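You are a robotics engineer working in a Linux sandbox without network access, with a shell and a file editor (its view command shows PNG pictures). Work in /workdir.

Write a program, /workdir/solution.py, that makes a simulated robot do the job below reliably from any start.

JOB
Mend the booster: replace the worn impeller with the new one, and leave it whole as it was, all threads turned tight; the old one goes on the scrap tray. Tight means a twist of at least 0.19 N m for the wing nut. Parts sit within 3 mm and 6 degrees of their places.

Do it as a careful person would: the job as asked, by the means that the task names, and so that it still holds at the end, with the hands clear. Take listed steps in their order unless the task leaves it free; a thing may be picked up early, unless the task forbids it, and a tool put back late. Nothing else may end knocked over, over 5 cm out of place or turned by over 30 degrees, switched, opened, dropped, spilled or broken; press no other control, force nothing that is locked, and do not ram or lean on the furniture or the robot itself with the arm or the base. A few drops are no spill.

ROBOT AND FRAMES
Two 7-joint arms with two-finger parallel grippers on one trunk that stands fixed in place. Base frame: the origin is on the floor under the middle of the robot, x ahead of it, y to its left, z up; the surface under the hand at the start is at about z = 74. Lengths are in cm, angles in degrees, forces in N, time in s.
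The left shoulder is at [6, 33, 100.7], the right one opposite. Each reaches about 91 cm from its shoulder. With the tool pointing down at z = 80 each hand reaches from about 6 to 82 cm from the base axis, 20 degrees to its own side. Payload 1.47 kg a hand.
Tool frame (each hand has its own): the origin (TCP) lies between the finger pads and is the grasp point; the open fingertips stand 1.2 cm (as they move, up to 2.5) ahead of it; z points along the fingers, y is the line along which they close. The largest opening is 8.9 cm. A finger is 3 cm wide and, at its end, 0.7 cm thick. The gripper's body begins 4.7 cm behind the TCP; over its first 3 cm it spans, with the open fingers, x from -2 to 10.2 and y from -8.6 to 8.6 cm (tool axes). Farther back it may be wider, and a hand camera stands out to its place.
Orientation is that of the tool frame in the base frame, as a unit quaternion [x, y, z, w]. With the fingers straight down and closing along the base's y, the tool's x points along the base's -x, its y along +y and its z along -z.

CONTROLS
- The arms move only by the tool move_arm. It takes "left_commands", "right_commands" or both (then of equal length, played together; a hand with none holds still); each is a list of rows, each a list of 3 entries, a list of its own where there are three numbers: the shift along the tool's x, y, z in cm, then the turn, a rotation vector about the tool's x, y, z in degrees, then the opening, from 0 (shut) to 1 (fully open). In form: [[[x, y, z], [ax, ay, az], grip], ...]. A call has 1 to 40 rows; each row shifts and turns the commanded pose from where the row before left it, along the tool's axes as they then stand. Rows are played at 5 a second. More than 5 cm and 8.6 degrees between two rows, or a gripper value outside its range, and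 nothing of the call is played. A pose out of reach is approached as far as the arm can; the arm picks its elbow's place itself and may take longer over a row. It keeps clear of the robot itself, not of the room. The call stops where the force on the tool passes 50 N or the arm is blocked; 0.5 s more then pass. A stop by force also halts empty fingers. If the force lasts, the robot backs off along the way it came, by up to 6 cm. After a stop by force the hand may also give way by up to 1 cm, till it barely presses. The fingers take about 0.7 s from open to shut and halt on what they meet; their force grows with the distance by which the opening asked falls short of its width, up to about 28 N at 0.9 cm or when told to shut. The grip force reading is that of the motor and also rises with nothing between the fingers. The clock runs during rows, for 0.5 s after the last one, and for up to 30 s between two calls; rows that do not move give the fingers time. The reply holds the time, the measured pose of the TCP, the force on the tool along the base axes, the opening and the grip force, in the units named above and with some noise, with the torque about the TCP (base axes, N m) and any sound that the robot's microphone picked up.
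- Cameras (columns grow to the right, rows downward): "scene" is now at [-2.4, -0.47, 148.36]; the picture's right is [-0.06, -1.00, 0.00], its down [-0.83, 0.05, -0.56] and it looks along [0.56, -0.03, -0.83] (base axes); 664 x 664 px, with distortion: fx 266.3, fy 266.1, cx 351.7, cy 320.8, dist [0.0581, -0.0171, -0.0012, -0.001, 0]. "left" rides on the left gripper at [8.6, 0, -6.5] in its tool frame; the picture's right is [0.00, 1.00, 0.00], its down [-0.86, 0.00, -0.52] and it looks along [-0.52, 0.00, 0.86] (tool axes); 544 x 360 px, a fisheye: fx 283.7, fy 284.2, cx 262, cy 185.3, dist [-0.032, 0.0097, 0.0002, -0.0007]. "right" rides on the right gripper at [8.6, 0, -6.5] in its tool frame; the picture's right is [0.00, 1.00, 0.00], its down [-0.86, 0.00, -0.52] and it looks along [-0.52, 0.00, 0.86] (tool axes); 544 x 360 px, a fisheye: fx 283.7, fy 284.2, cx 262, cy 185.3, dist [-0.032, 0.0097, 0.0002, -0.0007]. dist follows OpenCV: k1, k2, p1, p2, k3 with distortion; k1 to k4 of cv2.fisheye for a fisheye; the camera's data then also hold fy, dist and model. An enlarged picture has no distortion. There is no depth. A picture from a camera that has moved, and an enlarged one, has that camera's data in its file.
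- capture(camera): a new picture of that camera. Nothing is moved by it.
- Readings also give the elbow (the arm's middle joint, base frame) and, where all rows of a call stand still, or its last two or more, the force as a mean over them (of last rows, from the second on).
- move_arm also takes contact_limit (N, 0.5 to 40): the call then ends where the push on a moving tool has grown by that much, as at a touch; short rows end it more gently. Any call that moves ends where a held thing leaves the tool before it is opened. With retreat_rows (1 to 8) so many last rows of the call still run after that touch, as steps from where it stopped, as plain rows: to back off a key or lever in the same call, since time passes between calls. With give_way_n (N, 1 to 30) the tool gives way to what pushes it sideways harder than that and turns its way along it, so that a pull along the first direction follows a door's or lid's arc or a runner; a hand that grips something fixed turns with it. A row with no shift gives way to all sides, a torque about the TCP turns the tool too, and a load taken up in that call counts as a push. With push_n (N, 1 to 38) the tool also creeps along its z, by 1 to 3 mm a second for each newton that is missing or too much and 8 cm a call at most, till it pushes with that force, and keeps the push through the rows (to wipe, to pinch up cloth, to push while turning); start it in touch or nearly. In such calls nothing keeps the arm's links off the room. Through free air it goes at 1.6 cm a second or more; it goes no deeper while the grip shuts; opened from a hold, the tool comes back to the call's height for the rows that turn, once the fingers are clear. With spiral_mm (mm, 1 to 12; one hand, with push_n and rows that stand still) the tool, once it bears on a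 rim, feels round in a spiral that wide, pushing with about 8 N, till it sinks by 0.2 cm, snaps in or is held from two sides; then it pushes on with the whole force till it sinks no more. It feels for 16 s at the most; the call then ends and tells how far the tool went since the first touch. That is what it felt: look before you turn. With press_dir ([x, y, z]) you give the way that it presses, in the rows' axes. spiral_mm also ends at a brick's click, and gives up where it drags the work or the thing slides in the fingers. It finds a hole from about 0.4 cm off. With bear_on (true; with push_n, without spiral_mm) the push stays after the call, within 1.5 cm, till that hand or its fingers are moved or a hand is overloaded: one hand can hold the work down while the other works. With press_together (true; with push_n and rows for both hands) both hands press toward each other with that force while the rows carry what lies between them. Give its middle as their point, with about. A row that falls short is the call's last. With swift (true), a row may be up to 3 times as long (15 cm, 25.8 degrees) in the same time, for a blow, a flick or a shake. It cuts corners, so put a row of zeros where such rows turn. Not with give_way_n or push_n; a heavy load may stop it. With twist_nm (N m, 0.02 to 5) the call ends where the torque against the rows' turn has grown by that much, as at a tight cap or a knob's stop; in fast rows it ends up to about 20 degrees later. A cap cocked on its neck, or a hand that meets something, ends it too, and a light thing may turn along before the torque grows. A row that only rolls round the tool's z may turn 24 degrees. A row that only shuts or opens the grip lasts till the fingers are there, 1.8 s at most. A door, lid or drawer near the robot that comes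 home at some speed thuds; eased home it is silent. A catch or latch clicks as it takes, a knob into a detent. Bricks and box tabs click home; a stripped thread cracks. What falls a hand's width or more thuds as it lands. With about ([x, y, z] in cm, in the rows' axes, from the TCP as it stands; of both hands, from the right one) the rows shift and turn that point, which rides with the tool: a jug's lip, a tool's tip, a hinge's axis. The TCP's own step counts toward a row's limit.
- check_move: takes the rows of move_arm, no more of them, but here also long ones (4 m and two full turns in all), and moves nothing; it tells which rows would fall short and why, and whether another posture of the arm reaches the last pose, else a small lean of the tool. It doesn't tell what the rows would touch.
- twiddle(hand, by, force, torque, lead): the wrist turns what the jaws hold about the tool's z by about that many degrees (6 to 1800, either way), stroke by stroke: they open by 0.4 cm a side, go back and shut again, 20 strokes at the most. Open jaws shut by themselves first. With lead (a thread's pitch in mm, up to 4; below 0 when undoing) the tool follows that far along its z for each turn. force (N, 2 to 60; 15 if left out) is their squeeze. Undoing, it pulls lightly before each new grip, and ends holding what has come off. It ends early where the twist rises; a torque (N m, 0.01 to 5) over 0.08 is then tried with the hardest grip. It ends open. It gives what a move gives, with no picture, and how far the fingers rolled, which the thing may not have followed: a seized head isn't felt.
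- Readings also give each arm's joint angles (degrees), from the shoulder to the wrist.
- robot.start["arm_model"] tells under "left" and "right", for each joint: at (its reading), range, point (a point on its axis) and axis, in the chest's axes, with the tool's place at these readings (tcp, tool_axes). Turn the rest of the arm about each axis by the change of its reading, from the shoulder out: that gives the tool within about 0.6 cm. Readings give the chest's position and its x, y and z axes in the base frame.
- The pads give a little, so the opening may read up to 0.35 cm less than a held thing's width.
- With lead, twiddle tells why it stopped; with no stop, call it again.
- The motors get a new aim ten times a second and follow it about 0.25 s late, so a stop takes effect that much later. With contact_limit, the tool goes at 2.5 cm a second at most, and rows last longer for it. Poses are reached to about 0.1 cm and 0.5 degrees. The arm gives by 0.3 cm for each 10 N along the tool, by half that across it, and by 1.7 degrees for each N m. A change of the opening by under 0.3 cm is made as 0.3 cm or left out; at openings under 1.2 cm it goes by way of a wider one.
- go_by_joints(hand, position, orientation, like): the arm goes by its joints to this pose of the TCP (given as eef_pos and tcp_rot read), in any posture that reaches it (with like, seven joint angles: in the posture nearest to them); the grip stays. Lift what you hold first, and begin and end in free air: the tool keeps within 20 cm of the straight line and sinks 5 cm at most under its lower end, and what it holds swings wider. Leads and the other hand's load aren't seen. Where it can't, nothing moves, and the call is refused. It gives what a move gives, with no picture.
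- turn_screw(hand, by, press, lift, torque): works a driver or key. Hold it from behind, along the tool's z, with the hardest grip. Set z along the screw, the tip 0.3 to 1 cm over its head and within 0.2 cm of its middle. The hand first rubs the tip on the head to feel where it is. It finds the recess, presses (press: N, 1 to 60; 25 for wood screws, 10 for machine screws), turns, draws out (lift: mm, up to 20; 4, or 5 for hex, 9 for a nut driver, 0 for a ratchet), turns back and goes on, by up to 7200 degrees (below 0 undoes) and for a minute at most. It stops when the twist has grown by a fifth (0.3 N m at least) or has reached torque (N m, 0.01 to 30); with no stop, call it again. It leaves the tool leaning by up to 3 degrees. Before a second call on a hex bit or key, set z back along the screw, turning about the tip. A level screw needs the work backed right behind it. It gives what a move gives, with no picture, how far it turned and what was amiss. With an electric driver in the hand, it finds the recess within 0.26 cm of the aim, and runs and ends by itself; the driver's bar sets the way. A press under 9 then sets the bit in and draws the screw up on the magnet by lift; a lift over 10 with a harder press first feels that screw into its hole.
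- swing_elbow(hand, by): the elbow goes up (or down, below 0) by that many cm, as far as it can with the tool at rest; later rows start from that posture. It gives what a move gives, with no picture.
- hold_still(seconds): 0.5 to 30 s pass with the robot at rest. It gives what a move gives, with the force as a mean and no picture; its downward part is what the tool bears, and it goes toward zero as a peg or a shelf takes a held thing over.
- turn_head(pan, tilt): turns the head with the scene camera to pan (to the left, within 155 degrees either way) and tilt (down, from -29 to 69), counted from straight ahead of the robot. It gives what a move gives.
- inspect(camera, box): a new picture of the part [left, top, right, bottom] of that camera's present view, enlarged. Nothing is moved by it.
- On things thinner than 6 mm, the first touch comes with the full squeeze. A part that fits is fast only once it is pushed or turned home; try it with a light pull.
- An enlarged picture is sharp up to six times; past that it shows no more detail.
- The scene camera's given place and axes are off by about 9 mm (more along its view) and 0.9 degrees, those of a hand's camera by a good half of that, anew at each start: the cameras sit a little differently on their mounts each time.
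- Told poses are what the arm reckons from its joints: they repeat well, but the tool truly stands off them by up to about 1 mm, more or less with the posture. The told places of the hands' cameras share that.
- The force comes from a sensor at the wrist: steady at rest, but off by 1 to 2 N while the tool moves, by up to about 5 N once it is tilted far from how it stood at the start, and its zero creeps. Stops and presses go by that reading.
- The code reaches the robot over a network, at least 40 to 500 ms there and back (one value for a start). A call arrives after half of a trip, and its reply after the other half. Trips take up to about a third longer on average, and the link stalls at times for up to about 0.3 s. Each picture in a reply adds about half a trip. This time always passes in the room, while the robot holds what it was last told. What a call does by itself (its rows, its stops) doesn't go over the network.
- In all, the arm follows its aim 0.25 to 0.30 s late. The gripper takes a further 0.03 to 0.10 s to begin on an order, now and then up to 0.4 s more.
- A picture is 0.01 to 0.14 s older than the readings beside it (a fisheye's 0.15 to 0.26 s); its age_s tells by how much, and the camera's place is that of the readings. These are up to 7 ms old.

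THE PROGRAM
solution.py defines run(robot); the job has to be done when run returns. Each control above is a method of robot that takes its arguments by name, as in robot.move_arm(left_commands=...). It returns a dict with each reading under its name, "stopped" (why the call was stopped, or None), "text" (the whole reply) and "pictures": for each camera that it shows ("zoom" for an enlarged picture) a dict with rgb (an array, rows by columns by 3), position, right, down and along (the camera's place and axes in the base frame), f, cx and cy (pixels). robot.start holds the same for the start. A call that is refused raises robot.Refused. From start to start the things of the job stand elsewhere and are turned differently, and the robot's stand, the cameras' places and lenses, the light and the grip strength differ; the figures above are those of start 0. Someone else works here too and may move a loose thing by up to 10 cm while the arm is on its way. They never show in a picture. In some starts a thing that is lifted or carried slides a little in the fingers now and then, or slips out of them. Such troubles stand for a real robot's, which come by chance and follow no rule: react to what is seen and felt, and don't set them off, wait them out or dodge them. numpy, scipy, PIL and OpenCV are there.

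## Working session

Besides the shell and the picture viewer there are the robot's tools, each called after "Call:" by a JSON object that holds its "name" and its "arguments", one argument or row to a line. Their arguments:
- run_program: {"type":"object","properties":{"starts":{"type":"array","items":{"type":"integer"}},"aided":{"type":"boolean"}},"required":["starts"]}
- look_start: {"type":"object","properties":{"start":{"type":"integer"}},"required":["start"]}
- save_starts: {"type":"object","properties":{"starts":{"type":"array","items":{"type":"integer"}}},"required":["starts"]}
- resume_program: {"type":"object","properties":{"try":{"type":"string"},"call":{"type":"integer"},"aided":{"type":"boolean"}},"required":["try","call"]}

Start 0 reads:
clock: 0.0
left_eef_pos: [31.82, 3.63, 117.26]
left_tcp_rot: [0.001, 1.0, 0.0, 0.0]
left_force: [0.0, 0.0, 0.0]
left_ft_torque: [0.0, 0.0, 0.0]
left_gripper_width: 8.87
left_grasp_force: 0.1
left_joint angles: [39.9, -13.5, 7.2, 96.9, 1.7, 96.5, -133.0]
left_elbow: [4.2, 33.59, 130.4]
right_eef_pos: [32.77, -21.49, 115.22]
right_tcp_rot: [0.001, 1.0, 0.0, 0.0]
right_force: [0.0, 0.0, 0.0]
right_ft_torque: [0.0, 0.0, 0.0]
right_gripper_width: 8.87
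right_grasp_force: 0.1
right_joint angles: [64.6, -38.3, -24.4, 115.5, -15.1, 99.8, -137.7]
right_elbow: [1.8, -46.9, 126.71]
chest position: [0.01, 0.0, 100.71]
chest axes: [[1.0, -0.0004, 0.0], [0.0004, 1.0, 0.0], [0.0, 0.0, 1.0]]
head pan, tilt: [-3.5, 56.1]
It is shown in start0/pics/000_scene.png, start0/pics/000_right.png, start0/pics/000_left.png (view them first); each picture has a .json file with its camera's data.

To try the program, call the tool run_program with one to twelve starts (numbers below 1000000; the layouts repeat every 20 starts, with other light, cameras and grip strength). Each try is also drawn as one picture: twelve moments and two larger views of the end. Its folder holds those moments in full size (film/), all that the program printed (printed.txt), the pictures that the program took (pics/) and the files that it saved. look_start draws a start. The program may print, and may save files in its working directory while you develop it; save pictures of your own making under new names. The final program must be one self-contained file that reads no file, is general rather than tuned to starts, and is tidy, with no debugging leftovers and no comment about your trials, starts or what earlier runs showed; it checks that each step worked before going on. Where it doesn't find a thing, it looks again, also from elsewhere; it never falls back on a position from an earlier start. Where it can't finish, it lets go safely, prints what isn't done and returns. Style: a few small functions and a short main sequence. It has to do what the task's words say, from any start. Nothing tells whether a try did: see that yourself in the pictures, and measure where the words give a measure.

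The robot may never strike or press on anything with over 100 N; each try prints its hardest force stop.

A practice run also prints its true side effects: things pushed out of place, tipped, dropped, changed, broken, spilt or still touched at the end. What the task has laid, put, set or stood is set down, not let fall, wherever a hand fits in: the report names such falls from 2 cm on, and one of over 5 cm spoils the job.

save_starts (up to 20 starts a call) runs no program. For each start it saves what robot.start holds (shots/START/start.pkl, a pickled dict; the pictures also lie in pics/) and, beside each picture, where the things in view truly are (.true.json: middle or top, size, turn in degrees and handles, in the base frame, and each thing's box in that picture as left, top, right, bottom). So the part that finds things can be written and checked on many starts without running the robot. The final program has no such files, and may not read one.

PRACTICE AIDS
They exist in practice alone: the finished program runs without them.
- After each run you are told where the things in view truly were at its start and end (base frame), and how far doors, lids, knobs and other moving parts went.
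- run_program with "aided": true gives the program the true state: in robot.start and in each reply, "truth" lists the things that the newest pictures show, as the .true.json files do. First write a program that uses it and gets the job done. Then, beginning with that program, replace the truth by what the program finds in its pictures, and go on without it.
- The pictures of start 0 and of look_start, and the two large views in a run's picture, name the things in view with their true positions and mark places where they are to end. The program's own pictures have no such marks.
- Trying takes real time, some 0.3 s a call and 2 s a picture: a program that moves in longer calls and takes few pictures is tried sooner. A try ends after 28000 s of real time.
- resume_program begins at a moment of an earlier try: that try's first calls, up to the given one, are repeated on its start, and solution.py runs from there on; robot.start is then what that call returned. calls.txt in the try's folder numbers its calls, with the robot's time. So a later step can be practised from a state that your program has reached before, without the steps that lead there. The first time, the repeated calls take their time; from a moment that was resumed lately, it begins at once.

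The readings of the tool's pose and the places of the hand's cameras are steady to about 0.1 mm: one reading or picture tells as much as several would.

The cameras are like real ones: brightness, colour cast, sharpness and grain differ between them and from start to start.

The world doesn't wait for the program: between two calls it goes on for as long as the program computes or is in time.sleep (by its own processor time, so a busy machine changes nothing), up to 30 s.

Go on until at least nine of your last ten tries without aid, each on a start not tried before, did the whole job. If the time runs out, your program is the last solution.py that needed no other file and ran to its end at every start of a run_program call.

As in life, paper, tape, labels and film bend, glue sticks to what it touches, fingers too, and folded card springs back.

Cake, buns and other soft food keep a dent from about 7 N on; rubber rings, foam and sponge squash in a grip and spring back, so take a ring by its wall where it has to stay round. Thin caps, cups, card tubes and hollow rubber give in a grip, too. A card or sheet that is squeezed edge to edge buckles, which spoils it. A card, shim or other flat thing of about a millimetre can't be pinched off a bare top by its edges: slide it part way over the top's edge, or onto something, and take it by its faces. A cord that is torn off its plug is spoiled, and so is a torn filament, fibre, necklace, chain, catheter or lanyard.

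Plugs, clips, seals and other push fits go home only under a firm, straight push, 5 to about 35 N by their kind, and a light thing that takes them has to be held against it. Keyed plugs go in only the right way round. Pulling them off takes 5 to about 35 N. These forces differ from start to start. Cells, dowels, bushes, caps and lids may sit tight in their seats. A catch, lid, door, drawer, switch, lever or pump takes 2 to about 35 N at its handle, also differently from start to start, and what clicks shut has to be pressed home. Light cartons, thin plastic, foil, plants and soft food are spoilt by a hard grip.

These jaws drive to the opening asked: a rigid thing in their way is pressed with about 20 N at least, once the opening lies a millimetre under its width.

```bash
cd /workdir; ls -laR . | head -50; cat start0/pics/*.json
```

```text
.:
total 16
drwxr-xr-x  4 agent agent 4096 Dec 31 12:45 .
drwxr-xr-x 22 root  root  4096 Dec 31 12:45 ..
drwxr-xr-x  2 agent agent 4096 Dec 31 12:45 pics
drwxr-xr-x  3 agent agent 4096 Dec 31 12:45 start0

./pics:
total 8
drwxr-xr-x 2 agent agent 4096 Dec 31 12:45 .
drwxr-xr-x 4 agent agent 4096 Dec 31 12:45 ..

./start0:
total 12
drwxr-xr-x 3 agent agent 4096 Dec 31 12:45 .
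drwxr-xr-x 4 agent agent 4096 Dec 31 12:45 ..
drwxr-xr-x 2 agent agent 4096 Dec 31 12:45 pics

./start0/pics:
total 1264
drwxr-xr-x 2 agent agent   4096 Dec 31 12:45 .
drwxr-xr-x 3 agent agent   4096 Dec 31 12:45 ..
-rw-r--r-- 1 agent agent    266 Jan  1  1970 000_left.json
-rw-r--r-- 1 agent agent 302762 Jan  1  1970 000_left.png
-rw-r--r-- 1 agent agent    272 Jan  1  1970 000_right.json
-rw-r--r-- 1 agent agent 297215 Jan  1  1970 000_right.png
-rw-r--r-- 1 agent agent    273 Jan  1  1970 000_scene.json
-rw-r--r-- 1 agent agent 667864 Jan  1  1970 000_scene.png
{"position": [23.22, 3.66, 123.73], "right": [0.0019, 1.0, -0.0], "down": [0.8565, -0.0017, 0.5161], "along": [0.5161, -0.001, -0.8565], "f": 283.7, "cx": 262.0, "cy": 185.3, "fy": 284.2, "dist": [-0.032, 0.0097, 0.0002, -0.0007], "model": "fisheye", "age_s": 0.222}{"position": [24.13, -21.44, 121.76], "right": [0.0019, 1.0, -0.0002], "down": [0.8563, -0.0016, 0.5164], "along": [0.5164, -0.0012, -0.8563], "f": 283.7, "cx": 262.0, "cy": 185.3, "fy": 284.2, "dist": [-0.032, 0.0097, 0.0002, -0.0007], "model": "fisheye", "age_s": 0.167}{"position": [-2.4, -0.47, 148.36], "right": [-0.0607, -0.9982, 0.0], "down": [-0.8283, 0.0504, -0.558], "along": [0.557, -0.0339, -0.8298], "f": 266.3, "cx": 351.7, "cy": 320.8, "fy": 266.1, "dist": [0.0581, -0.0171, -0.0012, -0.001, 0], "model": "radial", "age_s": 0.016}
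```

View /workdir/start0/pics/000_scene.png

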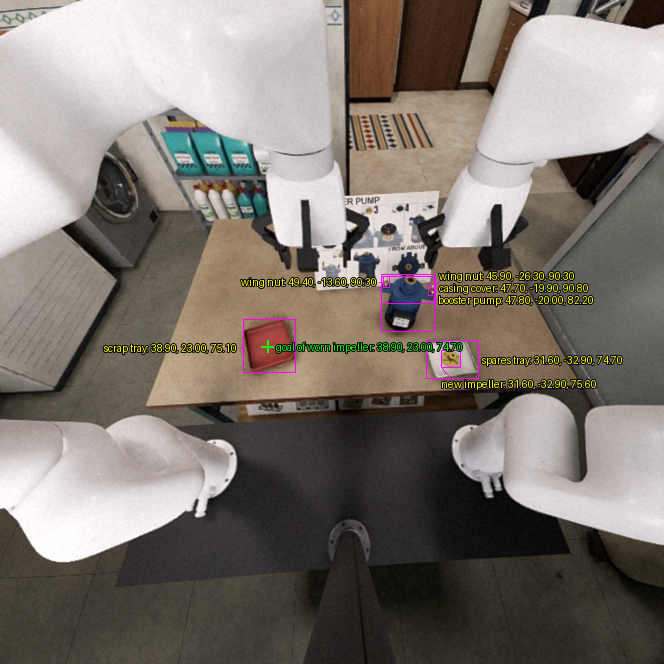

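View /workdir/start0/pics/000_right.png

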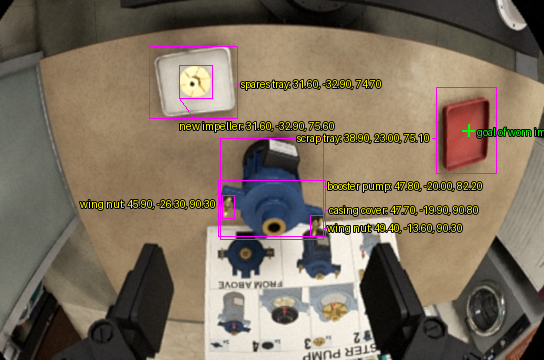

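View /workdir/start0/pics/000_left.png

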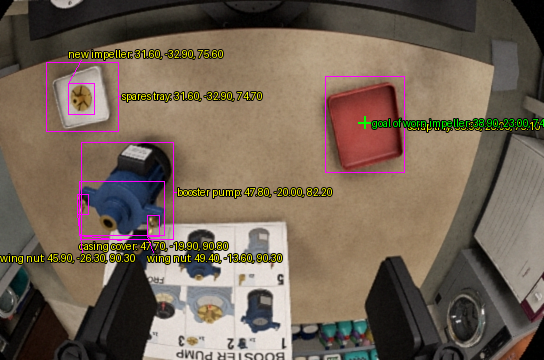

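Call:
{"name": "save_starts", "arguments": {
  "starts": [0,1,2,3,4,5,6,7,8,9,10,11,12,13,14,15,16,17,18,19]
}}

```text
shots/0: start.pkl, pics/000_scene.true.json, pics/000_right.true.json, pics/000_left.true.json
shots/1: start.pkl, pics/000_scene.true.json, pics/000_right.true.json, pics/000_left.true.json
shots/2: start.pkl, pics/000_scene.true.json, pics/000_right.true.json, pics/000_left.true.json
shots/3: start.pkl, pics/000_scene.true.json, pics/000_right.true.json, pics/000_left.true.json
shots/4: start.pkl, pics/000_scene.true.json, pics/000_right.true.json, pics/000_left.true.json
shots/5: start.pkl, pics/000_scene.true.json, pics/000_right.true.json, pics/000_left.true.json
shots/6: start.pkl, pics/000_scene.true.json, pics/000_right.true.json, pics/000_left.true.json
shots/7: start.pkl, pics/000_scene.true.json, pics/000_right.true.json, pics/000_left.true.json
shots/8: start.pkl, pics/000_scene.true.json, pics/000_right.true.json, pics/000_left.true.json
shots/9: start.pkl, pics/000_scene.true.json, pics/000_right.true.json, pics/000_left.true.json
shots/10: start.pkl, pics/000_scene.true.json, pics/000_right.true.json, pics/000_left.true.json
shots/11: start.pkl, pics/000_scene.true.json, pics/000_right.true.json, pics/000_left.true.json
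shots/12: start.pkl, pics/000_scene.true.json, pics/000_right.true.json, pics/000_left.true.json
shots/13: start.pkl, pics/000_scene.true.json, pics/000_right.true.json, pics/000_left.true.json
shots/14: start.pkl, pics/000_scene.true.json, pics/000_right.true.json, pics/000_left.true.json
shots/15: start.pkl, pics/000_scene.true.json, pics/000_right.true.json, pics/000_left.true.json
shots/16: start.pkl, pics/000_scene.true.json, pics/000_right.true.json, pics/000_left.true.json
shots/17: start.pkl, pics/000_scene.true.json, pics/000_right.true.json, pics/000_left.true.json
shots/18: start.pkl, pics/000_scene.true.json, pics/000_right.true.json, pics/000_left.true.json
shots/19: start.pkl, pics/000_scene.true.json, pics/000_right.true.json, pics/000_left.true.json
```

```bash
cd /workdir; ls -R shots | head -30; nproc; free -g; python3 -c "import cv2, scipy, numpy; print(cv2.__version__, scipy.__version__, numpy.__version__)"; pip list 2>/dev/null
```

```text
shots:
0
1
10
11
12
13
14
15
16
17
18
19
2
3
4
5
6
7
8
9

shots/0:
pics
start.pkl

shots/0/pics:
000_left.json
000_left.png
000_left.true.json
2
               total        used        free      shared  buff/cache   available
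Mem:               3           0           3           0           0           3
Swap:              0           0           0
4.12.0 1.16.1 2.3.5
```

```bash
cd /workdir; cat shots/0/pics/000_scene.true.json; echo; python3 -c "
import pickle
d=pickle.load(open('shots/0/start.pkl','rb'))
for k,v in d.items():
    if k=='pictures':
        for c,p in v.items(): print(c,{a:(b if a!='rgb' else b.shape) for a,b in p.items()})
    else: print(k,repr(v))
"
```

```text
{"time_s": 0.0, "things": [{"name": "booster pump", "centre": [47.8, -20.0, 82.2], "size": [15.6, 13.6, 16.4], "yaw": -106.0, "tilt": 0, "foot_top_z": [74.0, 90.4], "box": [381, 274, 434, 331]}, {"name": "new impeller", "centre": [31.6, -32.9, 75.6], "size": [5.5, 5.5, 2.4], "yaw": -86.0, "tilt": 0, "foot_top_z": [74.4, 76.8], "box": [441, 350, 460, 367]}, {"name": "casing cover", "centre": [47.7, -19.9, 90.8], "size": [15.6, 9.4, 4.6], "yaw": -106.0, "tilt": 0, "foot_top_z": [88.5, 93.1], "box": [381, 276, 435, 303]}, {"name": "wing nut", "centre": [49.4, -13.6, 90.3], "size": [1.6, 3.6, 2.1], "yaw": -106.0, "tilt": 0, "foot_top_z": [89.3, 91.4], "box": [383, 276, 389, 287]}, {"name": "wing nut", "centre": [45.9, -26.3, 90.3], "size": [1.6, 3.6, 2.1], "yaw": -106.0, "tilt": 0, "foot_top_z": [89.3, 91.4], "box": [428, 284, 435, 295]}, {"name": "scrap tray", "centre": [38.9, 23.0, 75.1], "size": [15.0, 13.0, 2.2], "yaw": -162.0, "tilt": 0, "foot_top_z": [74.0, 76.2], "box": [243, 319, 295, 372]}, {"name": "spares tray", "centre": [31.6, -32.9, 74.7], "size": [13.0, 11.0, 1.4], "yaw": -86.0, "tilt": 0, "foot_top_z": [74.0, 75.4], "box": [426, 340, 478, 378]}]}
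stopped None
text 'clock: 0.0\nleft_eef_pos: [31.82, 3.63, 117.26]\nleft_tcp_rot: [0.001, 1.0, 0.0, 0.0]\nleft_force: [0.0, 0.0, 0.0]\nleft_ft_torque: [0.0, 0.0, 0.0]\nleft_gripper_width: 8.87\nleft_grasp_force: 0.1\nleft_joint angles: [39.9, -13.5, 7.2, 96.9, 1.7, 96.5, -133.0]\nleft_elbow: [4.2, 33.59, 130.4]\nright_eef_pos: [32.77, -21.49, 115.22]\nright_tcp_rot: [0.001, 1.0, 0.0, 0.0]\nright_force: [0.0, 0.0, 0.0]\nright_ft_torque: [0.0, 0.0, 0.0]\nright_gripper_width: 8.87\nright_grasp_force: 0.1\nright_joint angles: [64.6, -38.3, -24.4, 115.5, -15.1, 99.8, -137.7]\nright_elbow: [1.8, -46.9, 126.71]\nchest position: [0.01, 0.0, 100.71]\nchest axes: [[1.0, -0.0004, 0.0], [0.0004, 1.0, 0.0], [0.0, 0.0, 1.0]]\nhead pan, tilt: [-3.5, 56.1]'
clock 0.0
left_eef_pos [31.82, 3.63, 117.26]
left_tcp_rot [0.001, 1.0, 0.0, 0.0]
left_force [0.0, 0.0, 0.0]
left_ft_torque [0.0, 0.0, 0.0]
left_gripper_width 8.87
left_grasp_force 0.1
left_joint angles [39.9, -13.5, 7.2, 96.9, 1.7, 96.5, -133.0]
left_elbow [4.2, 33.59, 130.4]
right_eef_pos [32.77, -21.49, 115.22]
right_tcp_rot [0.001, 1.0, 0.0, 0.0]
right_force [0.0, 0.0, 0.0]
right_ft_torque [0.0, 0.0, 0.0]
right_gripper_width 8.87
right_grasp_force 0.1
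right_joint angles [64.6, -38.3, -24.4, 115.5, -15.1, 99.8, -137.7]
right_elbow [1.8, -46.9, 126.71]
chest position [0.01, 0.0, 100.71]
chest axes [[1.0, -0.0004, 0.0], [0.0004, 1.0, 0.0], [0.0, 0.0, 1.0]]
head pan, tilt [-3.5, 56.1]
scene {'position': array([ -2.4 ,  -0.47, 148.36]), 'right': array([-0.0607, -0.9982,  0.    ]), 'down': array([-0.8283,  0.0504, -0.558 ]), 'along': array([ 0.557 , -0.0339, -0.8298]), 'f': 266.3, 'cx': 351.7, 'cy': 320.8, 'fy': 266.1, 'dist': array([ 0.0581, -0.0171, -0.0012, -0.001 ,  0.    ]), 'model': 'radial', 'age_s': 0.016, 'rgb': (664, 664, 3)}
right {'position': array([ 24.13, -21.44, 121.76]), 'right': array([ 1.9e-03,  1.0e+00, -2.0e-04]), 'down': array([ 0.8563, -0.0016,  0.5164]), 'along': array([ 0.5164, -0.0012, -0.8563]), 'f': 283.7, 'cx': 262.0, 'cy': 185.3, 'fy': 284.2, 'dist': array([-0.032 ,  0.0097,  0.0002, -0.0007]), 'model': 'fisheye', 'age_s': 0.167, 'rgb': (360, 544, 3)}
left {'position': array([ 23.22,   3.66, 123.73]), 'right': array([ 0.0019,  1.    , -0.    ]), 'down': array([ 0.8565, -0.0017,  0.5161]), 'along': array([ 0.5161, -0.001 , -0.8565]), 'f': 283.7, 'cx': 262.0, 'cy': 185.3, 'fy': 284.2, 'dist': array([-0.032 ,  0.0097,  0.0002, -0.0007]), 'model': 'fisheye', 'age_s': 0.222, 'rgb': (360, 544, 3)}
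arm_model {'left': {'at': [39.86, -13.5, 7.22, 96.95, 1.69, 96.47, -132.98], 'range': [[-175.0, 175.0], [-116.0, 118.0], [-175.0, 175.0], [-3.0, 181.0], [-175.0, 175.0], [-95.0, 178.0], [-175.0, 175.0]], 'point': [[6.0, 33.0, 0.0], [6.0, 33.0, 0.0], [0.75, 37.39, 28.49], [4.21, 33.63, 29.71], [26.63, 9.2, 41.25], [26.63, 9.2, 41.25], [31.81, 3.64, 31.55]], 'axis': [[0.0, 0.0, -1.0], [0.6409, 0.7677, 0.0], [0.1793, -0.1497, -0.9724], [0.7295, 0.6833, 0.0293], [-0.6769, 0.7275, -0.1124], [0.7321, 0.6812, 0.0], [0.0001, -0.0002, 1.0]], 'slides': [False, False, False, False, False, False, False], 'tcp': [31.81, 3.64, 16.57], 'tool_axes': [[-1.0, 0.0008, 0.0001], [0.0008, 1.0, 0.0002], [-0.0001, 0.0002, -1.0]]}, 'right': {'at': [64.58, -38.31, -24.43, 115.51, -15.1, 99.84, -137.66], 'range': [[-175.0, 175.0], [-116.0, 118.0], [-175.0, 175.0], [-3.0, 181.0], [-175.0, 175.0], [-95.0, 178.0], [-175.0, 175.0]], 'point': [[6.0, -33.0, 0.0], [6.0, -33.0, 0.0], [-1.8, -49.4, 22.99], [1.77, -46.95, 25.95], [27.14, -26.59, 39.2], [27.14, -26.59, 39.2], [32.76, -21.47, 29.5]], 'axis': [[0.0, 0.0, 1.0], [-0.9031, 0.4293, 0.0], [-0.2661, -0.5599, 0.7847], [-0.6829, 0.684, 0.2564], [0.7286, 0.6632, 0.1714], [-0.6731, 0.7395, -0.0003], [0.0006, 0.0002, -1.0]], 'slides': [False, False, False, False, False, False, False], 'tcp': [32.77, -21.47, 14.52], 'tool_axes': [[-1.0, 0.0006, -0.0006], [0.0006, 1.0, 0.0002], [0.0006, 0.0002, -1.0]]}}
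```

```bash
cd /workdir; python3 -c "
import json,pickle
for s in range(20):
    d=pickle.load(open(f'shots/{s}/start.pkl','rb'))
    print(s,d['left_eef_pos'],d['right_eef_pos'],d.get('chest position'),d.get('head pan, tilt'))
    seen={}
    for c in ['scene','left','right']:
        t=json.load(open(f'shots/{s}/pics/000_{c}.true.json'))
        if isinstance(t,dict): t=t.get('things',t)
        for o in t:
            o=dict(o);o.pop('box',None)
            seen[json.dumps(o)]=1
    for k in seen: print('   ',k)
"; python3 -c "
from PIL import Image
for g in range(2):
    W=Image.new('RGB',(4*480,3*330))
    for i in range(10):
        s=g*10+i
        im=Image.open(f'/workdir/shots/{s}/pics/000_scene.png').crop((100,130,580,460))
        W.paste(im,((i%4)*480,(i//4)*330))
    W.save(f'/workdir/pics/all{g}.png')
"
```

```text
0 [31.82, 3.63, 117.26] [32.77, -21.49, 115.22] [0.01, 0.0, 100.71] [-3.5, 56.1]
    {"name": "booster pump", "centre": [47.8, -20.0, 82.2], "size": [15.6, 13.6, 16.4], "yaw": -106.0, "tilt": 0, "foot_top_z": [74.0, 90.4]}
    {"name": "new impeller", "centre": [31.6, -32.9, 75.6], "size": [5.5, 5.5, 2.4], "yaw": -86.0, "tilt": 0, "foot_top_z": [74.4, 76.8]}
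    {"name": "casing cover", "centre": [47.7, -19.9, 90.8], "size": [15.6, 9.4, 4.6], "yaw": -106.0, "tilt": 0, "foot_top_z": [88.5, 93.1]}
    {"name": "wing nut", "centre": [49.4, -13.6, 90.3], "size": [1.6, 3.6, 2.1], "yaw": -106.0, "tilt": 0, "foot_top_z": [89.3, 91.4]}
    {"name": "wing nut", "centre": [45.9, -26.3, 90.3], "size": [1.6, 3.6, 2.1], "yaw": -106.0, "tilt": 0, "foot_top_z": [89.3, 91.4]}
    {"name": "scrap tray", "centre": [38.9, 23.0, 75.1], "size": [15.0, 13.0, 2.2], "yaw": -162.0, "tilt": 0, "foot_top_z": [74.0, 76.2]}
    {"name": "spares tray", "centre": [31.6, -32.9, 74.7], "size": [13.0, 11.0, 1.4], "yaw": -86.0, "tilt": 0, "foot_top_z": [74.0, 75.4]}
1 [31.74, 4.6, 114.28] [31.51, -23.22, 117.23] [-0.02, -0.01, 100.68] [-10.2, 55.8]
    {"name": "booster pump", "centre": [47.3, -15.7, 82.2], "size": [15.6, 13.6, 16.4], "yaw": -70.0, "tilt": 0, "foot_top_z": [74.0, 90.4]}
    {"name": "new impeller", "centre": [44.7, -46.0, 75.6], "size": [5.5, 5.5, 2.4], "yaw": -66.0, "tilt": 0, "foot_top_z": [74.4, 76.8]}
    {"name": "casing cover", "centre": [47.1, -15.7, 90.8], "size": [15.6, 9.4, 4.6], "yaw": -70.0, "tilt": 0, "foot_top_z": [88.5, 93.1]}
    {"name": "wing nut", "centre": [44.9, -9.5, 90.3], "size": [1.6, 3.6, 2.1], "yaw": -70.0, "tilt": 0, "foot_top_z": [89.3, 91.4]}
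    {"name": "wing nut", "centre": [49.4, -21.9, 90.3], "size": [1.6, 3.6, 2.1], "yaw": -70.0, "tilt": 0, "foot_top_z": [89.3, 91.4]}
    {"name": "scrap tray", "centre": [41.5, 19.4, 75.1], "size": [15.0, 13.0, 2.2], "yaw": 126.0, "tilt": 0, "foot_top_z": [74.0, 76.2]}
2 [31.91, -2.75, 115.03] [36.61, -48.23, 114.14] [0.01, 0.0, 100.71] [-13.2, 64.2]
    {"name": "booster pump", "centre": [39.1, -28.7, 82.2], "size": [15.6, 13.6, 16.4], "yaw": -74.0, "tilt": 0, "foot_top_z": [74.0, 90.4]}
    {"name": "new impeller", "centre": [48.9, -49.0, 75.6], "size": [5.5, 5.5, 2.4], "yaw": -119.0, "tilt": 0, "foot_top_z": [74.4, 76.8]}
    {"name": "casing cover", "centre": [38.9, -28.8, 90.8], "size": [15.6, 9.4, 4.6], "yaw": -74.0, "tilt": 0, "foot_top_z": [88.5, 93.1]}
    {"name": "wing nut", "centre": [37.1, -22.4, 90.3], "size": [1.6, 3.6, 2.1], "yaw": -74.0, "tilt": 0, "foot_top_z": [89.3, 91.4]}
    {"name": "wing nut", "centre": [40.7, -35.2, 90.3], "size": [1.6, 3.6, 2.1], "yaw": -74.0, "tilt": 0, "foot_top_z": [89.3, 91.4]}
    {"name": "scrap tray", "centre": [38.4, 18.8, 75.1], "size": [15.0, 13.0, 2.2], "yaw": -134.0, "tilt": 0, "foot_top_z": [74.0, 76.2]}
    {"name": "spares tray", "centre": [48.9, -49.0, 74.7], "size": [13.0, 11.0, 1.4], "yaw": -119.0, "tilt": 0, "foot_top_z": [74.0, 75.4]}
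3 [31.76, 4.51, 117.21] [32.35, -33.05, 114.29] [-0.01, -0.0, 100.68] [-11.6, 55.3]
    {"name": "booster pump", "centre": [39.1, -21.2, 82.2], "size": [15.6, 13.6, 16.4], "yaw": -81.0, "tilt": 0, "foot_top_z": [74.0, 90.4]}
    {"name": "new impeller", "centre": [42.6, -40.4, 75.6], "size": [5.5, 5.5, 2.4], "yaw": -57.0, "tilt": 0, "foot_top_z": [74.4, 76.8]}
    {"name": "casing cover", "centre": [38.9, -21.2, 90.8], "size": [15.6, 9.4, 4.6], "yaw": -81.0, "tilt": 0, "foot_top_z": [88.5, 93.1]}
    {"name": "wing nut", "centre": [37.9, -14.7, 90.3], "size": [1.6, 3.6, 2.1], "yaw": -81.0, "tilt": 0, "foot_top_z": [89.3, 91.4]}
    {"name": "wing nut", "centre": [40.0, -27.8, 90.3], "size": [1.6, 3.6, 2.1], "yaw": -81.0, "tilt": 0, "foot_top_z": [89.3, 91.4]}
    {"name": "scrap tray", "centre": [52.0, 17.2, 75.1], "size": [15.0, 13.0, 2.2], "yaw": -176.0, "tilt": 0, "foot_top_z": [74.0, 76.2]}
    {"name": "spares tray", "centre": [42.6, -40.4, 74.7], "size": [13.0, 11.0, 1.4], "yaw": -57.0, "tilt": 0, "foot_top_z": [74.0, 75.4]}
4 [38.93, 4.16, 107.95] [38.83, -25.15, 107.71] [0.0, 0.01, 100.71] [-5.5, 66.2]
    {"name": "booster pump", "centre": [40.2, -19.3, 82.2], "size": [15.6, 13.6, 16.4], "yaw": -100.0, "tilt": 0, "foot_top_z": [74.0, 90.4]}
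    {"name": "new impeller", "centre": [45.7, -41.3, 75.6], "size": [5.5, 5.5, 2.4], "yaw": -65.0, "tilt": 0, "foot_top_z": [74.4, 76.8]}
    {"name": "casing cover", "centre": [40.0, -19.2, 90.8], "size": [15.6, 9.4, 4.6], "yaw": -100.0, "tilt": 0, "foot_top_z": [88.5, 93.1]}
    {"name": "wing nut", "centre": [41.2, -12.7, 90.3], "size": [1.6, 3.6, 2.1], "yaw": -100.0, "tilt": 0, "foot_top_z": [89.3, 91.4]}
    {"name": "wing nut", "centre": [38.9, -25.7, 90.3], "size": [1.6, 3.6, 2.1], "yaw": -100.0, "tilt": 0, "foot_top_z": [89.3, 91.4]}
    {"name": "scrap tray", "centre": [40.7, 23.3, 75.1], "size": [15.0, 13.0, 2.2], "yaw": 36.0, "tilt": 0, "foot_top_z": [74.0, 76.2]}
    {"name": "spares tray", "centre": [45.7, -41.3, 74.7], "size": [13.0, 11.0, 1.4], "yaw": -65.0, "tilt": 0, "foot_top_z": [74.0, 75.4]}
    {"name": "pump leaflet", "centre": [73.6, -0.1, 87.3], "size": [42.0, 19.3, 26.5], "yaw": -88.0, "tilt": 0, "foot_top_z": [74.0, 100.5]}
5 [38.84, 5.21, 106.94] [44.95, -39.6, 109.34] [0.0, -0.0, 100.71] [-13.7, 53.0]
    {"name": "booster pump", "centre": [50.0, -27.1, 82.2], "size": [15.6, 13.6, 16.4], "yaw": -92.0, "tilt": 0, "foot_top_z": [74.0, 90.4]}
    {"name": "new impeller", "centre": [38.5, -52.3, 75.6], "size": [5.5, 5.5, 2.4], "yaw": -68.0, "tilt": 0, "foot_top_z": [74.4, 76.8]}
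    {"name": "casing cover", "centre": [49.8, -27.1, 90.8], "size": [15.6, 9.4, 4.6], "yaw": -92.0, "tilt": 0, "foot_top_z": [88.5, 93.1]}
    {"name": "wing nut", "centre": [50.0, -20.5, 90.3], "size": [1.6, 3.6, 2.1], "yaw": -92.0, "tilt": 0, "foot_top_z": [89.3, 91.4]}
    {"name": "wing nut", "centre": [49.6, -33.7, 90.3], "size": [1.6, 3.6, 2.1], "yaw": -92.0, "tilt": 0, "foot_top_z": [89.3, 91.4]}
    {"name": "scrap tray", "centre": [51.0, 14.0, 75.1], "size": [15.0, 13.0, 2.2], "yaw": -139.0, "tilt": 0, "foot_top_z": [74.0, 76.2]}
    {"name": "spares tray", "centre": [38.5, -52.3, 74.7], "size": [13.0, 11.0, 1.4], "yaw": -68.0, "tilt": 0, "foot_top_z": [74.0, 75.4]}
    {"name": "pump leaflet", "centre": [78.9, -26.8, 87.3], "size": [42.0, 19.3, 26.5], "yaw": -97.0, "tilt": 0, "foot_top_z": [74.0, 100.5]}
6 [39.13, -0.56, 116.39] [44.35, -41.78, 107.49] [-0.0, 0.0, 100.69] [-10.8, 54.1]
    {"name": "booster pump", "centre": [45.7, -28.1, 82.2], "size": [15.6, 13.6, 16.4], "yaw": -84.0, "tilt": 0, "foot_top_z": [74.0, 90.4]}
    {"name": "new impeller", "centre": [41.9, -49.9, 75.6], "size": [5.5, 5.5, 2.4], "yaw": -83.0, "tilt": 0, "foot_top_z": [74.4, 76.8]}
    {"name": "casing cover", "centre": [45.5, -28.2, 90.8], "size": [15.6, 9.4, 4.6], "yaw": -84.0, "tilt": 0, "foot_top_z": [88.5, 93.1]}
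    {"name": "wing nut", "centre": [44.8, -21.6, 90.3], "size": [1.6, 3.6, 2.1], "yaw": -84.0, "tilt": 0, "foot_top_z": [89.3, 91.4]}
    {"name": "wing nut", "centre": [46.2, -34.7, 90.3], "size": [1.6, 3.6, 2.1], "yaw": -84.0, "tilt": 0, "foot_top_z": [89.3, 91.4]}
    {"name": "scrap tray", "centre": [45.9, 21.4, 75.1], "size": [15.0, 13.0, 2.2], "yaw": -178.0, "tilt": 0, "foot_top_z": [74.0, 76.2]}
    {"name": "spares tray", "centre": [41.9, -49.9, 74.7], "size": [13.0, 11.0, 1.4], "yaw": -83.0, "tilt": 0, "foot_top_z": [74.0, 75.4]}
7 [31.95, 2.26, 117.27] [32.26, -22.2, 115.43] [-0.01, -0.0, 100.7] [-2.1, 55.1]
    {"name": "booster pump", "centre": [44.0, -22.1, 82.2], "size": [15.6, 13.6, 16.4], "yaw": -89.0, "tilt": 0, "foot_top_z": [74.0, 90.4]}
    {"name": "new impeller", "centre": [50.1, -42.5, 75.6], "size": [5.5, 5.5, 2.4], "yaw": -61.0, "tilt": 0, "foot_top_z": [74.4, 76.8]}
    {"name": "casing cover", "centre": [43.8, -22.1, 90.8], "size": [15.6, 9.4, 4.6], "yaw": -89.0, "tilt": 0, "foot_top_z": [88.5, 93.1]}
    {"name": "wing nut", "centre": [43.7, -15.5, 90.3], "size": [1.6, 3.6, 2.1], "yaw": -89.0, "tilt": 0, "foot_top_z": [89.3, 91.4]}
    {"name": "wing nut", "centre": [43.9, -28.7, 90.3], "size": [1.6, 3.6, 2.1], "yaw": -89.0, "tilt": 0, "foot_top_z": [89.3, 91.4]}
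    {"name": "scrap tray", "centre": [44.9, 29.7, 75.1], "size": [15.0, 13.0, 2.2], "yaw": -10.0, "tilt": 0, "foot_top_z": [74.0, 76.2]}
8 [46.19, 2.65, 109.67] [35.32, -29.87, 112.1] [0.0, -0.0, 100.72] [-9.3, 53.4]
    {"name": "booster pump", "centre": [47.9, -24.3, 82.2], "size": [15.6, 13.6, 16.4], "yaw": -74.0, "tilt": 0, "foot_top_z": [74.0, 90.4]}
    {"name": "new impeller", "centre": [51.1, -45.9, 75.6], "size": [5.5, 5.5, 2.4], "yaw": -87.0, "tilt": 0, "foot_top_z": [74.4, 76.8]}
    {"name": "casing cover", "centre": [47.7, -24.3, 90.8], "size": [15.6, 9.4, 4.6], "yaw": -74.0, "tilt": 0, "foot_top_z": [88.5, 93.1]}
    {"name": "wing nut", "centre": [45.8, -18.0, 90.3], "size": [1.6, 3.6, 2.1], "yaw": -74.0, "tilt": 0, "foot_top_z": [89.3, 91.4]}
    {"name": "wing nut", "centre": [49.5, -30.7, 90.3], "size": [1.6, 3.6, 2.1], "yaw": -74.0, "tilt": 0, "foot_top_z": [89.3, 91.4]}
    {"name": "scrap tray", "centre": [48.3, 20.4, 75.1], "size": [15.0, 13.0, 2.2], "yaw": 15.0, "tilt": 0, "foot_top_z": [74.0, 76.2]}
    {"name": "pump leaflet", "centre": [79.7, -4.2, 87.3], "size": [42.0, 19.3, 26.5], "yaw": -104.0, "tilt": 0, "foot_top_z": [74.0, 100.5]}
    {"name": "spares tray", "centre": [51.1, -45.9, 74.7], "size": [13.0, 11.0, 1.4], "yaw": -87.0, "tilt": 0, "foot_top_z": [74.0, 75.4]}
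9 [31.91, 2.98, 117.26] [43.81, -35.93, 106.5] [-0.02, -0.0, 100.7] [-4.5, 49.3]
    {"name": "booster pump", "centre": [56.2, -25.2, 82.2], "size": [15.6, 13.6, 16.4], "yaw": -81.0, "tilt": 0, "foot_top_z": [74.0, 90.4]}
    {"name": "new impeller", "centre": [53.4, -45.2, 75.6], "size": [5.5, 5.5, 2.4], "yaw": -94.0, "tilt": 0, "foot_top_z": [74.4, 76.8]}
    {"name": "casing cover", "centre": [56.0, -25.3, 90.8], "size": [15.6, 9.4, 4.6], "yaw": -81.0, "tilt": 0, "foot_top_z": [88.5, 93.1]}
    {"name": "wing nut", "centre": [54.9, -18.8, 90.3], "size": [1.6, 3.6, 2.1], "yaw": -81.0, "tilt": 0, "foot_top_z": [89.3, 91.4]}
    {"name": "wing nut", "centre": [57.0, -31.8, 90.3], "size": [1.6, 3.6, 2.1], "yaw": -81.0, "tilt": 0, "foot_top_z": [89.3, 91.4]}
    {"name": "scrap tray", "centre": [55.9, 24.5, 75.1], "size": [15.0, 13.0, 2.2], "yaw": -37.0, "tilt": 0, "foot_top_z": [74.0, 76.2]}
    {"name": "spares tray", "centre": [53.4, -45.2, 74.7], "size": [13.0, 11.0, 1.4], "yaw": -94.0, "tilt": 0, "foot_top_z": [74.0, 75.4]}
10 [36.52, 14.19, 117.26] [42.19, -19.0, 107.22] [0.0, 0.01, 100.69] [3.7, 57.2]
    {"name": "booster pump", "centre": [43.8, -10.5, 82.2], "size": [15.6, 13.6, 16.4], "yaw": -87.0, "tilt": 0, "foot_top_z": [74.0, 90.4]}
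    {"name": "new impeller", "centre": [32.2, -28.5, 75.6], "size": [5.5, 5.5, 2.4], "yaw": -70.0, "tilt": 0, "foot_top_z": [74.4, 76.8]}
    {"name": "casing cover", "centre": [43.6, -10.5, 90.8], "size": [15.6, 9.4, 4.6], "yaw": -87.0, "tilt": 0, "foot_top_z": [88.5, 93.1]}
    {"name": "wing nut", "centre": [43.3, -3.9, 90.3], "size": [1.6, 3.6, 2.1], "yaw": -87.0, "tilt": 0, "foot_top_z": [89.3, 91.4]}
    {"name": "wing nut", "centre": [43.9, -17.1, 90.3], "size": [1.6, 3.6, 2.1], "yaw": -87.0, "tilt": 0, "foot_top_z": [89.3, 91.4]}
    {"name": "scrap tray", "centre": [43.5, 33.2, 75.1], "size": [15.0, 13.0, 2.2], "yaw": -58.0, "tilt": 0, "foot_top_z": [74.0, 76.2]}
    {"name": "spares tray", "centre": [32.2, -28.5, 74.7], "size": [13.0, 11.0, 1.4], "yaw": -70.0, "tilt": 0, "foot_top_z": [74.0, 75.4]}
    {"name": "pump leaflet", "centre": [73.8, -9.4, 87.3], "size": [42.0, 19.3, 26.5], "yaw": -82.0, "tilt": 0, "foot_top_z": [74.0, 100.5]}
11 [38.06, 9.18, 112.35] [38.7, -25.33, 108.31] [0.0, -0.0, 100.7] [-3.5, 48.9]
    {"name": "booster pump", "centre": [55.9, -21.1, 82.2], "size": [15.6, 13.6, 16.4], "yaw": -93.0, "tilt": 0, "foot_top_z": [74.0, 90.4]}
    {"name": "new impeller", "centre": [36.6, -27.8, 75.6], "size": [5.5, 5.5, 2.4], "yaw": -70.0, "tilt": 0, "foot_top_z": [74.4, 76.8]}
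    {"name": "casing cover", "centre": [55.7, -21.1, 90.8], "size": [15.6, 9.4, 4.6], "yaw": -93.0, "tilt": 0, "foot_top_z": [88.5, 93.1]}
    {"name": "wing nut", "centre": [56.0, -14.5, 90.3], "size": [1.6, 3.6, 2.1], "yaw": -93.0, "tilt": 0, "foot_top_z": [89.3, 91.4]}
    {"name": "wing nut", "centre": [55.4, -27.7, 90.3], "size": [1.6, 3.6, 2.1], "yaw": -93.0, "tilt": 0, "foot_top_z": [89.3, 91.4]}
    {"name": "scrap tray", "centre": [52.1, 23.4, 75.1], "size": [15.0, 13.0, 2.2], "yaw": 113.0, "tilt": 0, "foot_top_z": [74.0, 76.2]}
    {"name": "spares tray", "centre": [36.6, -27.8, 74.7], "size": [13.0, 11.0, 1.4], "yaw": -70.0, "tilt": 0, "foot_top_z": [74.0, 75.4]}
12 [38.37, 7.77, 107.55] [34.59, -30.75, 113.31] [-0.0, 0.01, 100.68] [-3.8, 47.2]
    {"name": "booster pump", "centre": [60.1, -24.2, 82.2], "size": [15.6, 13.6, 16.4], "yaw": -72.0, "tilt": 0, "foot_top_z": [74.0, 90.4]}
    {"name": "new impeller", "centre": [55.2, -43.5, 75.6], "size": [5.5, 5.5, 2.4], "yaw": -93.0, "tilt": 0, "foot_top_z": [74.4, 76.8]}
    {"name": "casing cover", "centre": [59.9, -24.3, 90.8], "size": [15.6, 9.4, 4.6], "yaw": -72.0, "tilt": 0, "foot_top_z": [88.5, 93.1]}
    {"name": "wing nut", "centre": [57.8, -18.0, 90.3], "size": [1.6, 3.6, 2.1], "yaw": -72.0, "tilt": 0, "foot_top_z": [89.3, 91.4]}
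    {"name": "wing nut", "centre": [62.0, -30.6, 90.3], "size": [1.6, 3.6, 2.1], "yaw": -72.0, "tilt": 0, "foot_top_z": [89.3, 91.4]}
    {"name": "scrap tray", "centre": [63.2, 23.3, 75.1], "size": [15.0, 13.0, 2.2], "yaw": 153.0, "tilt": 0, "foot_top_z": [74.0, 76.2]}
13 [39.12, -0.69, 113.87] [42.68, -47.84, 107.05] [-0.01, 0.0, 100.69] [-21.5, 55.7]
    {"name": "booster pump", "centre": [39.8, -38.7, 82.2], "size": [15.6, 13.6, 16.4], "yaw": -82.0, "tilt": 0, "foot_top_z": [74.0, 90.4]}
    {"name": "new impeller", "centre": [36.9, -56.1, 75.6], "size": [5.5, 5.5, 2.4], "yaw": -93.0, "tilt": 0, "foot_top_z": [74.4, 76.8]}
    {"name": "diffuser", "centre": [39.6, -38.7, 89.0], "size": [7.2, 7.2, 2.2], "yaw": -82.0, "tilt": 0, "foot_top_z": [87.9, 90.1]}
    {"name": "casing cover", "centre": [39.6, -38.7, 90.8], "size": [15.6, 9.4, 4.6], "yaw": -82.0, "tilt": 0, "foot_top_z": [88.5, 93.1]}
    {"name": "wing nut", "centre": [38.6, -32.2, 90.3], "size": [1.6, 3.6, 2.1], "yaw": -82.0, "tilt": 0, "foot_top_z": [89.3, 91.4]}
    {"name": "wing nut", "centre": [40.6, -45.2, 90.3], "size": [1.6, 3.6, 2.1], "yaw": -82.0, "tilt": 0, "foot_top_z": [89.3, 91.4]}
    {"name": "scrap tray", "centre": [42.2, 2.0, 75.1], "size": [15.0, 13.0, 2.2], "yaw": -115.0, "tilt": 0, "foot_top_z": [74.0, 76.2]}
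    {"name": "spares tray", "centre": [36.9, -56.1, 74.7], "size": [13.0, 11.0, 1.4], "yaw": -93.0, "tilt": 0, "foot_top_z": [74.0, 75.4]}
14 [31.76, 4.1, 117.27] [37.98, -38.26, 108.6] [0.03, 0.01, 100.71] [-6.4, 55.7]
    {"name": "booster pump", "centre": [45.2, -23.5, 82.2], "size": [15.6, 13.6, 16.4], "yaw": -85.0, "tilt": 0, "foot_top_z": [74.0, 90.4]}
    {"name": "new impeller", "centre": [47.5, -42.4, 75.6], "size": [5.5, 5.5, 2.4], "yaw": -85.0, "tilt": 0, "foot_top_z": [74.4, 76.8]}
    {"name": "casing cover", "centre": [45.0, -23.5, 90.8], "size": [15.6, 9.4, 4.6], "yaw": -85.0, "tilt": 0, "foot_top_z": [88.5, 93.1]}
    {"name": "wing nut", "centre": [44.5, -16.9, 90.3], "size": [1.6, 3.6, 2.1], "yaw": -85.0, "tilt": 0, "foot_top_z": [89.3, 91.4]}
    {"name": "wing nut", "centre": [45.6, -30.1, 90.3], "size": [1.6, 3.6, 2.1], "yaw": -85.0, "tilt": 0, "foot_top_z": [89.3, 91.4]}
    {"name": "scrap tray", "centre": [43.6, 18.8, 75.1], "size": [15.0, 13.0, 2.2], "yaw": -26.0, "tilt": 0, "foot_top_z": [74.0, 76.2]}
    {"name": "spares tray", "centre": [47.5, -42.4, 74.7], "size": [13.0, 11.0, 1.4], "yaw": -85.0, "tilt": 0, "foot_top_z": [74.0, 75.4]}
15 [38.89, 4.84, 110.08] [47.95, -46.01, 108.2] [-0.0, -0.01, 100.69] [-7.1, 53.6]
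    {"name": "booster pump", "centre": [54.2, -25.0, 82.2], "size": [15.6, 13.6, 16.4], "yaw": -99.0, "tilt": 0, "foot_top_z": [74.0, 90.4]}
    {"name": "new impeller", "centre": [53.9, -45.6, 75.6], "size": [5.5, 5.5, 2.4], "yaw": -121.0, "tilt": 0, "foot_top_z": [74.4, 76.8]}
    {"name": "casing cover", "centre": [54.0, -24.9, 90.8], "size": [15.6, 9.4, 4.6], "yaw": -99.0, "tilt": 0, "foot_top_z": [88.5, 93.1]}
    {"name": "wing nut", "centre": [55.0, -18.4, 90.3], "size": [1.6, 3.6, 2.1], "yaw": -99.0, "tilt": 0, "foot_top_z": [89.3, 91.4]}
    {"name": "wing nut", "centre": [52.9, -31.5, 90.3], "size": [1.6, 3.6, 2.1], "yaw": -99.0, "tilt": 0, "foot_top_z": [89.3, 91.4]}
    {"name": "scrap tray", "centre": [51.3, 23.1, 75.1], "size": [15.0, 13.0, 2.2], "yaw": -145.0, "tilt": 0, "foot_top_z": [74.0, 76.2]}
    {"name": "spares tray", "centre": [53.9, -45.6, 74.7], "size": [13.0, 11.0, 1.4], "yaw": -121.0, "tilt": 0, "foot_top_z": [74.0, 75.4]}
16 [39.16, 1.18, 114.19] [33.63, -31.78, 113.77] [0.01, 0.0, 100.7] [-8.7, 46.1]
    {"name": "booster pump", "centre": [56.5, -24.3, 82.2], "size": [15.6, 13.6, 16.4], "yaw": -97.0, "tilt": 0, "foot_top_z": [74.0, 90.4]}
    {"name": "new impeller", "centre": [38.9, -45.6, 75.6], "size": [5.5, 5.5, 2.4], "yaw": -96.0, "tilt": 0, "foot_top_z": [74.4, 76.8]}
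    {"name": "casing cover", "centre": [56.3, -24.2, 90.8], "size": [15.6, 9.4, 4.6], "yaw": -97.0, "tilt": 0, "foot_top_z": [88.5, 93.1]}
    {"name": "wing nut", "centre": [57.2, -17.7, 90.3], "size": [1.6, 3.6, 2.1], "yaw": -97.0, "tilt": 0, "foot_top_z": [89.3, 91.4]}
    {"name": "wing nut", "centre": [55.5, -30.8, 90.3], "size": [1.6, 3.6, 2.1], "yaw": -97.0, "tilt": 0, "foot_top_z": [89.3, 91.4]}
    {"name": "scrap tray", "centre": [40.7, 22.4, 75.1], "size": [15.0, 13.0, 2.2], "yaw": 104.0, "tilt": 0, "foot_top_z": [74.0, 76.2]}
    {"name": "spares tray", "centre": [38.9, -45.6, 74.7], "size": [13.0, 11.0, 1.4], "yaw": -96.0, "tilt": 0, "foot_top_z": [74.0, 75.4]}
17 [38.28, 8.07, 107.6] [35.66, -29.48, 111.2] [0.01, 0.01, 100.68] [-9.6, 53.3]
    {"name": "booster pump", "centre": [46.5, -20.0, 82.2], "size": [15.6, 13.6, 16.4], "yaw": -94.0, "tilt": 0, "foot_top_z": [74.0, 90.4]}
    {"name": "new impeller", "centre": [50.5, -39.1, 75.6], "size": [5.5, 5.5, 2.4], "yaw": -59.0, "tilt": 0, "foot_top_z": [74.4, 76.8]}
    {"name": "casing cover", "centre": [46.3, -20.0, 90.8], "size": [15.6, 9.4, 4.6], "yaw": -94.0, "tilt": 0, "foot_top_z": [88.5, 93.1]}
    {"name": "wing nut", "centre": [46.8, -13.4, 90.3], "size": [1.6, 3.6, 2.1], "yaw": -94.0, "tilt": 0, "foot_top_z": [89.3, 91.4]}
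    {"name": "wing nut", "centre": [45.8, -26.6, 90.3], "size": [1.6, 3.6, 2.1], "yaw": -94.0, "tilt": 0, "foot_top_z": [89.3, 91.4]}
    {"name": "scrap tray", "centre": [57.3, 19.9, 75.1], "size": [15.0, 13.0, 2.2], "yaw": -84.0, "tilt": 0, "foot_top_z": [74.0, 76.2]}
    {"name": "spares tray", "centre": [50.5, -39.1, 74.7], "size": [13.0, 11.0, 1.4], "yaw": -59.0, "tilt": 0, "foot_top_z": [74.0, 75.4]}
18 [31.81, -3.66, 116.79] [41.45, -47.02, 109.62] [-0.0, 0.01, 100.69] [-14.6, 50.5]
    {"name": "booster pump", "centre": [56.5, -33.4, 82.2], "size": [15.6, 13.6, 16.4], "yaw": -62.0, "tilt": 0, "foot_top_z": [74.0, 90.4]}
    {"name": "new impeller", "centre": [48.2, -54.9, 75.6], "size": [5.5, 5.5, 2.4], "yaw": -91.0, "tilt": 0, "foot_top_z": [74.4, 76.8]}
    {"name": "casing cover", "centre": [56.3, -33.5, 90.8], "size": [15.6, 9.4, 4.6], "yaw": -62.0, "tilt": 0, "foot_top_z": [88.5, 93.1]}
    {"name": "wing nut", "centre": [53.2, -27.7, 90.3], "size": [1.6, 3.6, 2.1], "yaw": -62.0, "tilt": 0, "foot_top_z": [89.3, 91.4]}
    {"name": "wing nut", "centre": [59.4, -39.3, 90.3], "size": [1.6, 3.6, 2.1], "yaw": -62.0, "tilt": 0, "foot_top_z": [89.3, 91.4]}
    {"name": "scrap tray", "centre": [49.5, 16.0, 75.1], "size": [15.0, 13.0, 2.2], "yaw": 152.0, "tilt": 0, "foot_top_z": [74.0, 76.2]}
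    {"name": "spares tray", "centre": [48.2, -54.9, 74.7], "size": [13.0, 11.0, 1.4], "yaw": -91.0, "tilt": 0, "foot_top_z": [74.0, 75.4]}
19 [39.17, 0.12, 113.15] [44.17, -40.27, 107.83] [0.02, 0.01, 100.72] [-6.3, 54.9]
    {"name": "booster pump", "centre": [45.2, -23.4, 82.2], "size": [15.6, 13.6, 16.4], "yaw": -64.0, "tilt": 0, "foot_top_z": [74.0, 90.4]}
    {"name": "new impeller", "centre": [45.6, -44.0, 75.6], "size": [5.5, 5.5, 2.4], "yaw": -112.0, "tilt": 0, "foot_top_z": [74.4, 76.8]}
    {"name": "casing cover", "centre": [45.0, -23.5, 90.8], "size": [15.6, 9.4, 4.6], "yaw": -64.0, "tilt": 0, "foot_top_z": [88.5, 93.1]}
    {"name": "wing nut", "centre": [42.1, -17.6, 90.3], "size": [1.6, 3.6, 2.1], "yaw": -64.0, "tilt": 0, "foot_top_z": [89.3, 91.4]}
    {"name": "wing nut", "centre": [47.9, -29.4, 90.3], "size": [1.6, 3.6, 2.1], "yaw": -64.0, "tilt": 0, "foot_top_z": [89.3, 91.4]}
    {"name": "scrap tray", "centre": [44.0, 21.5, 75.1], "size": [15.0, 13.0, 2.2], "yaw": -157.0, "tilt": 0, "foot_top_z": [74.0, 76.2]}
    {"name": "spares tray", "centre": [45.6, -44.0, 74.7], "size": [13.0, 11.0, 1.4], "yaw": -112.0, "tilt": 0, "foot_top_z": [74.0, 75.4]}
```

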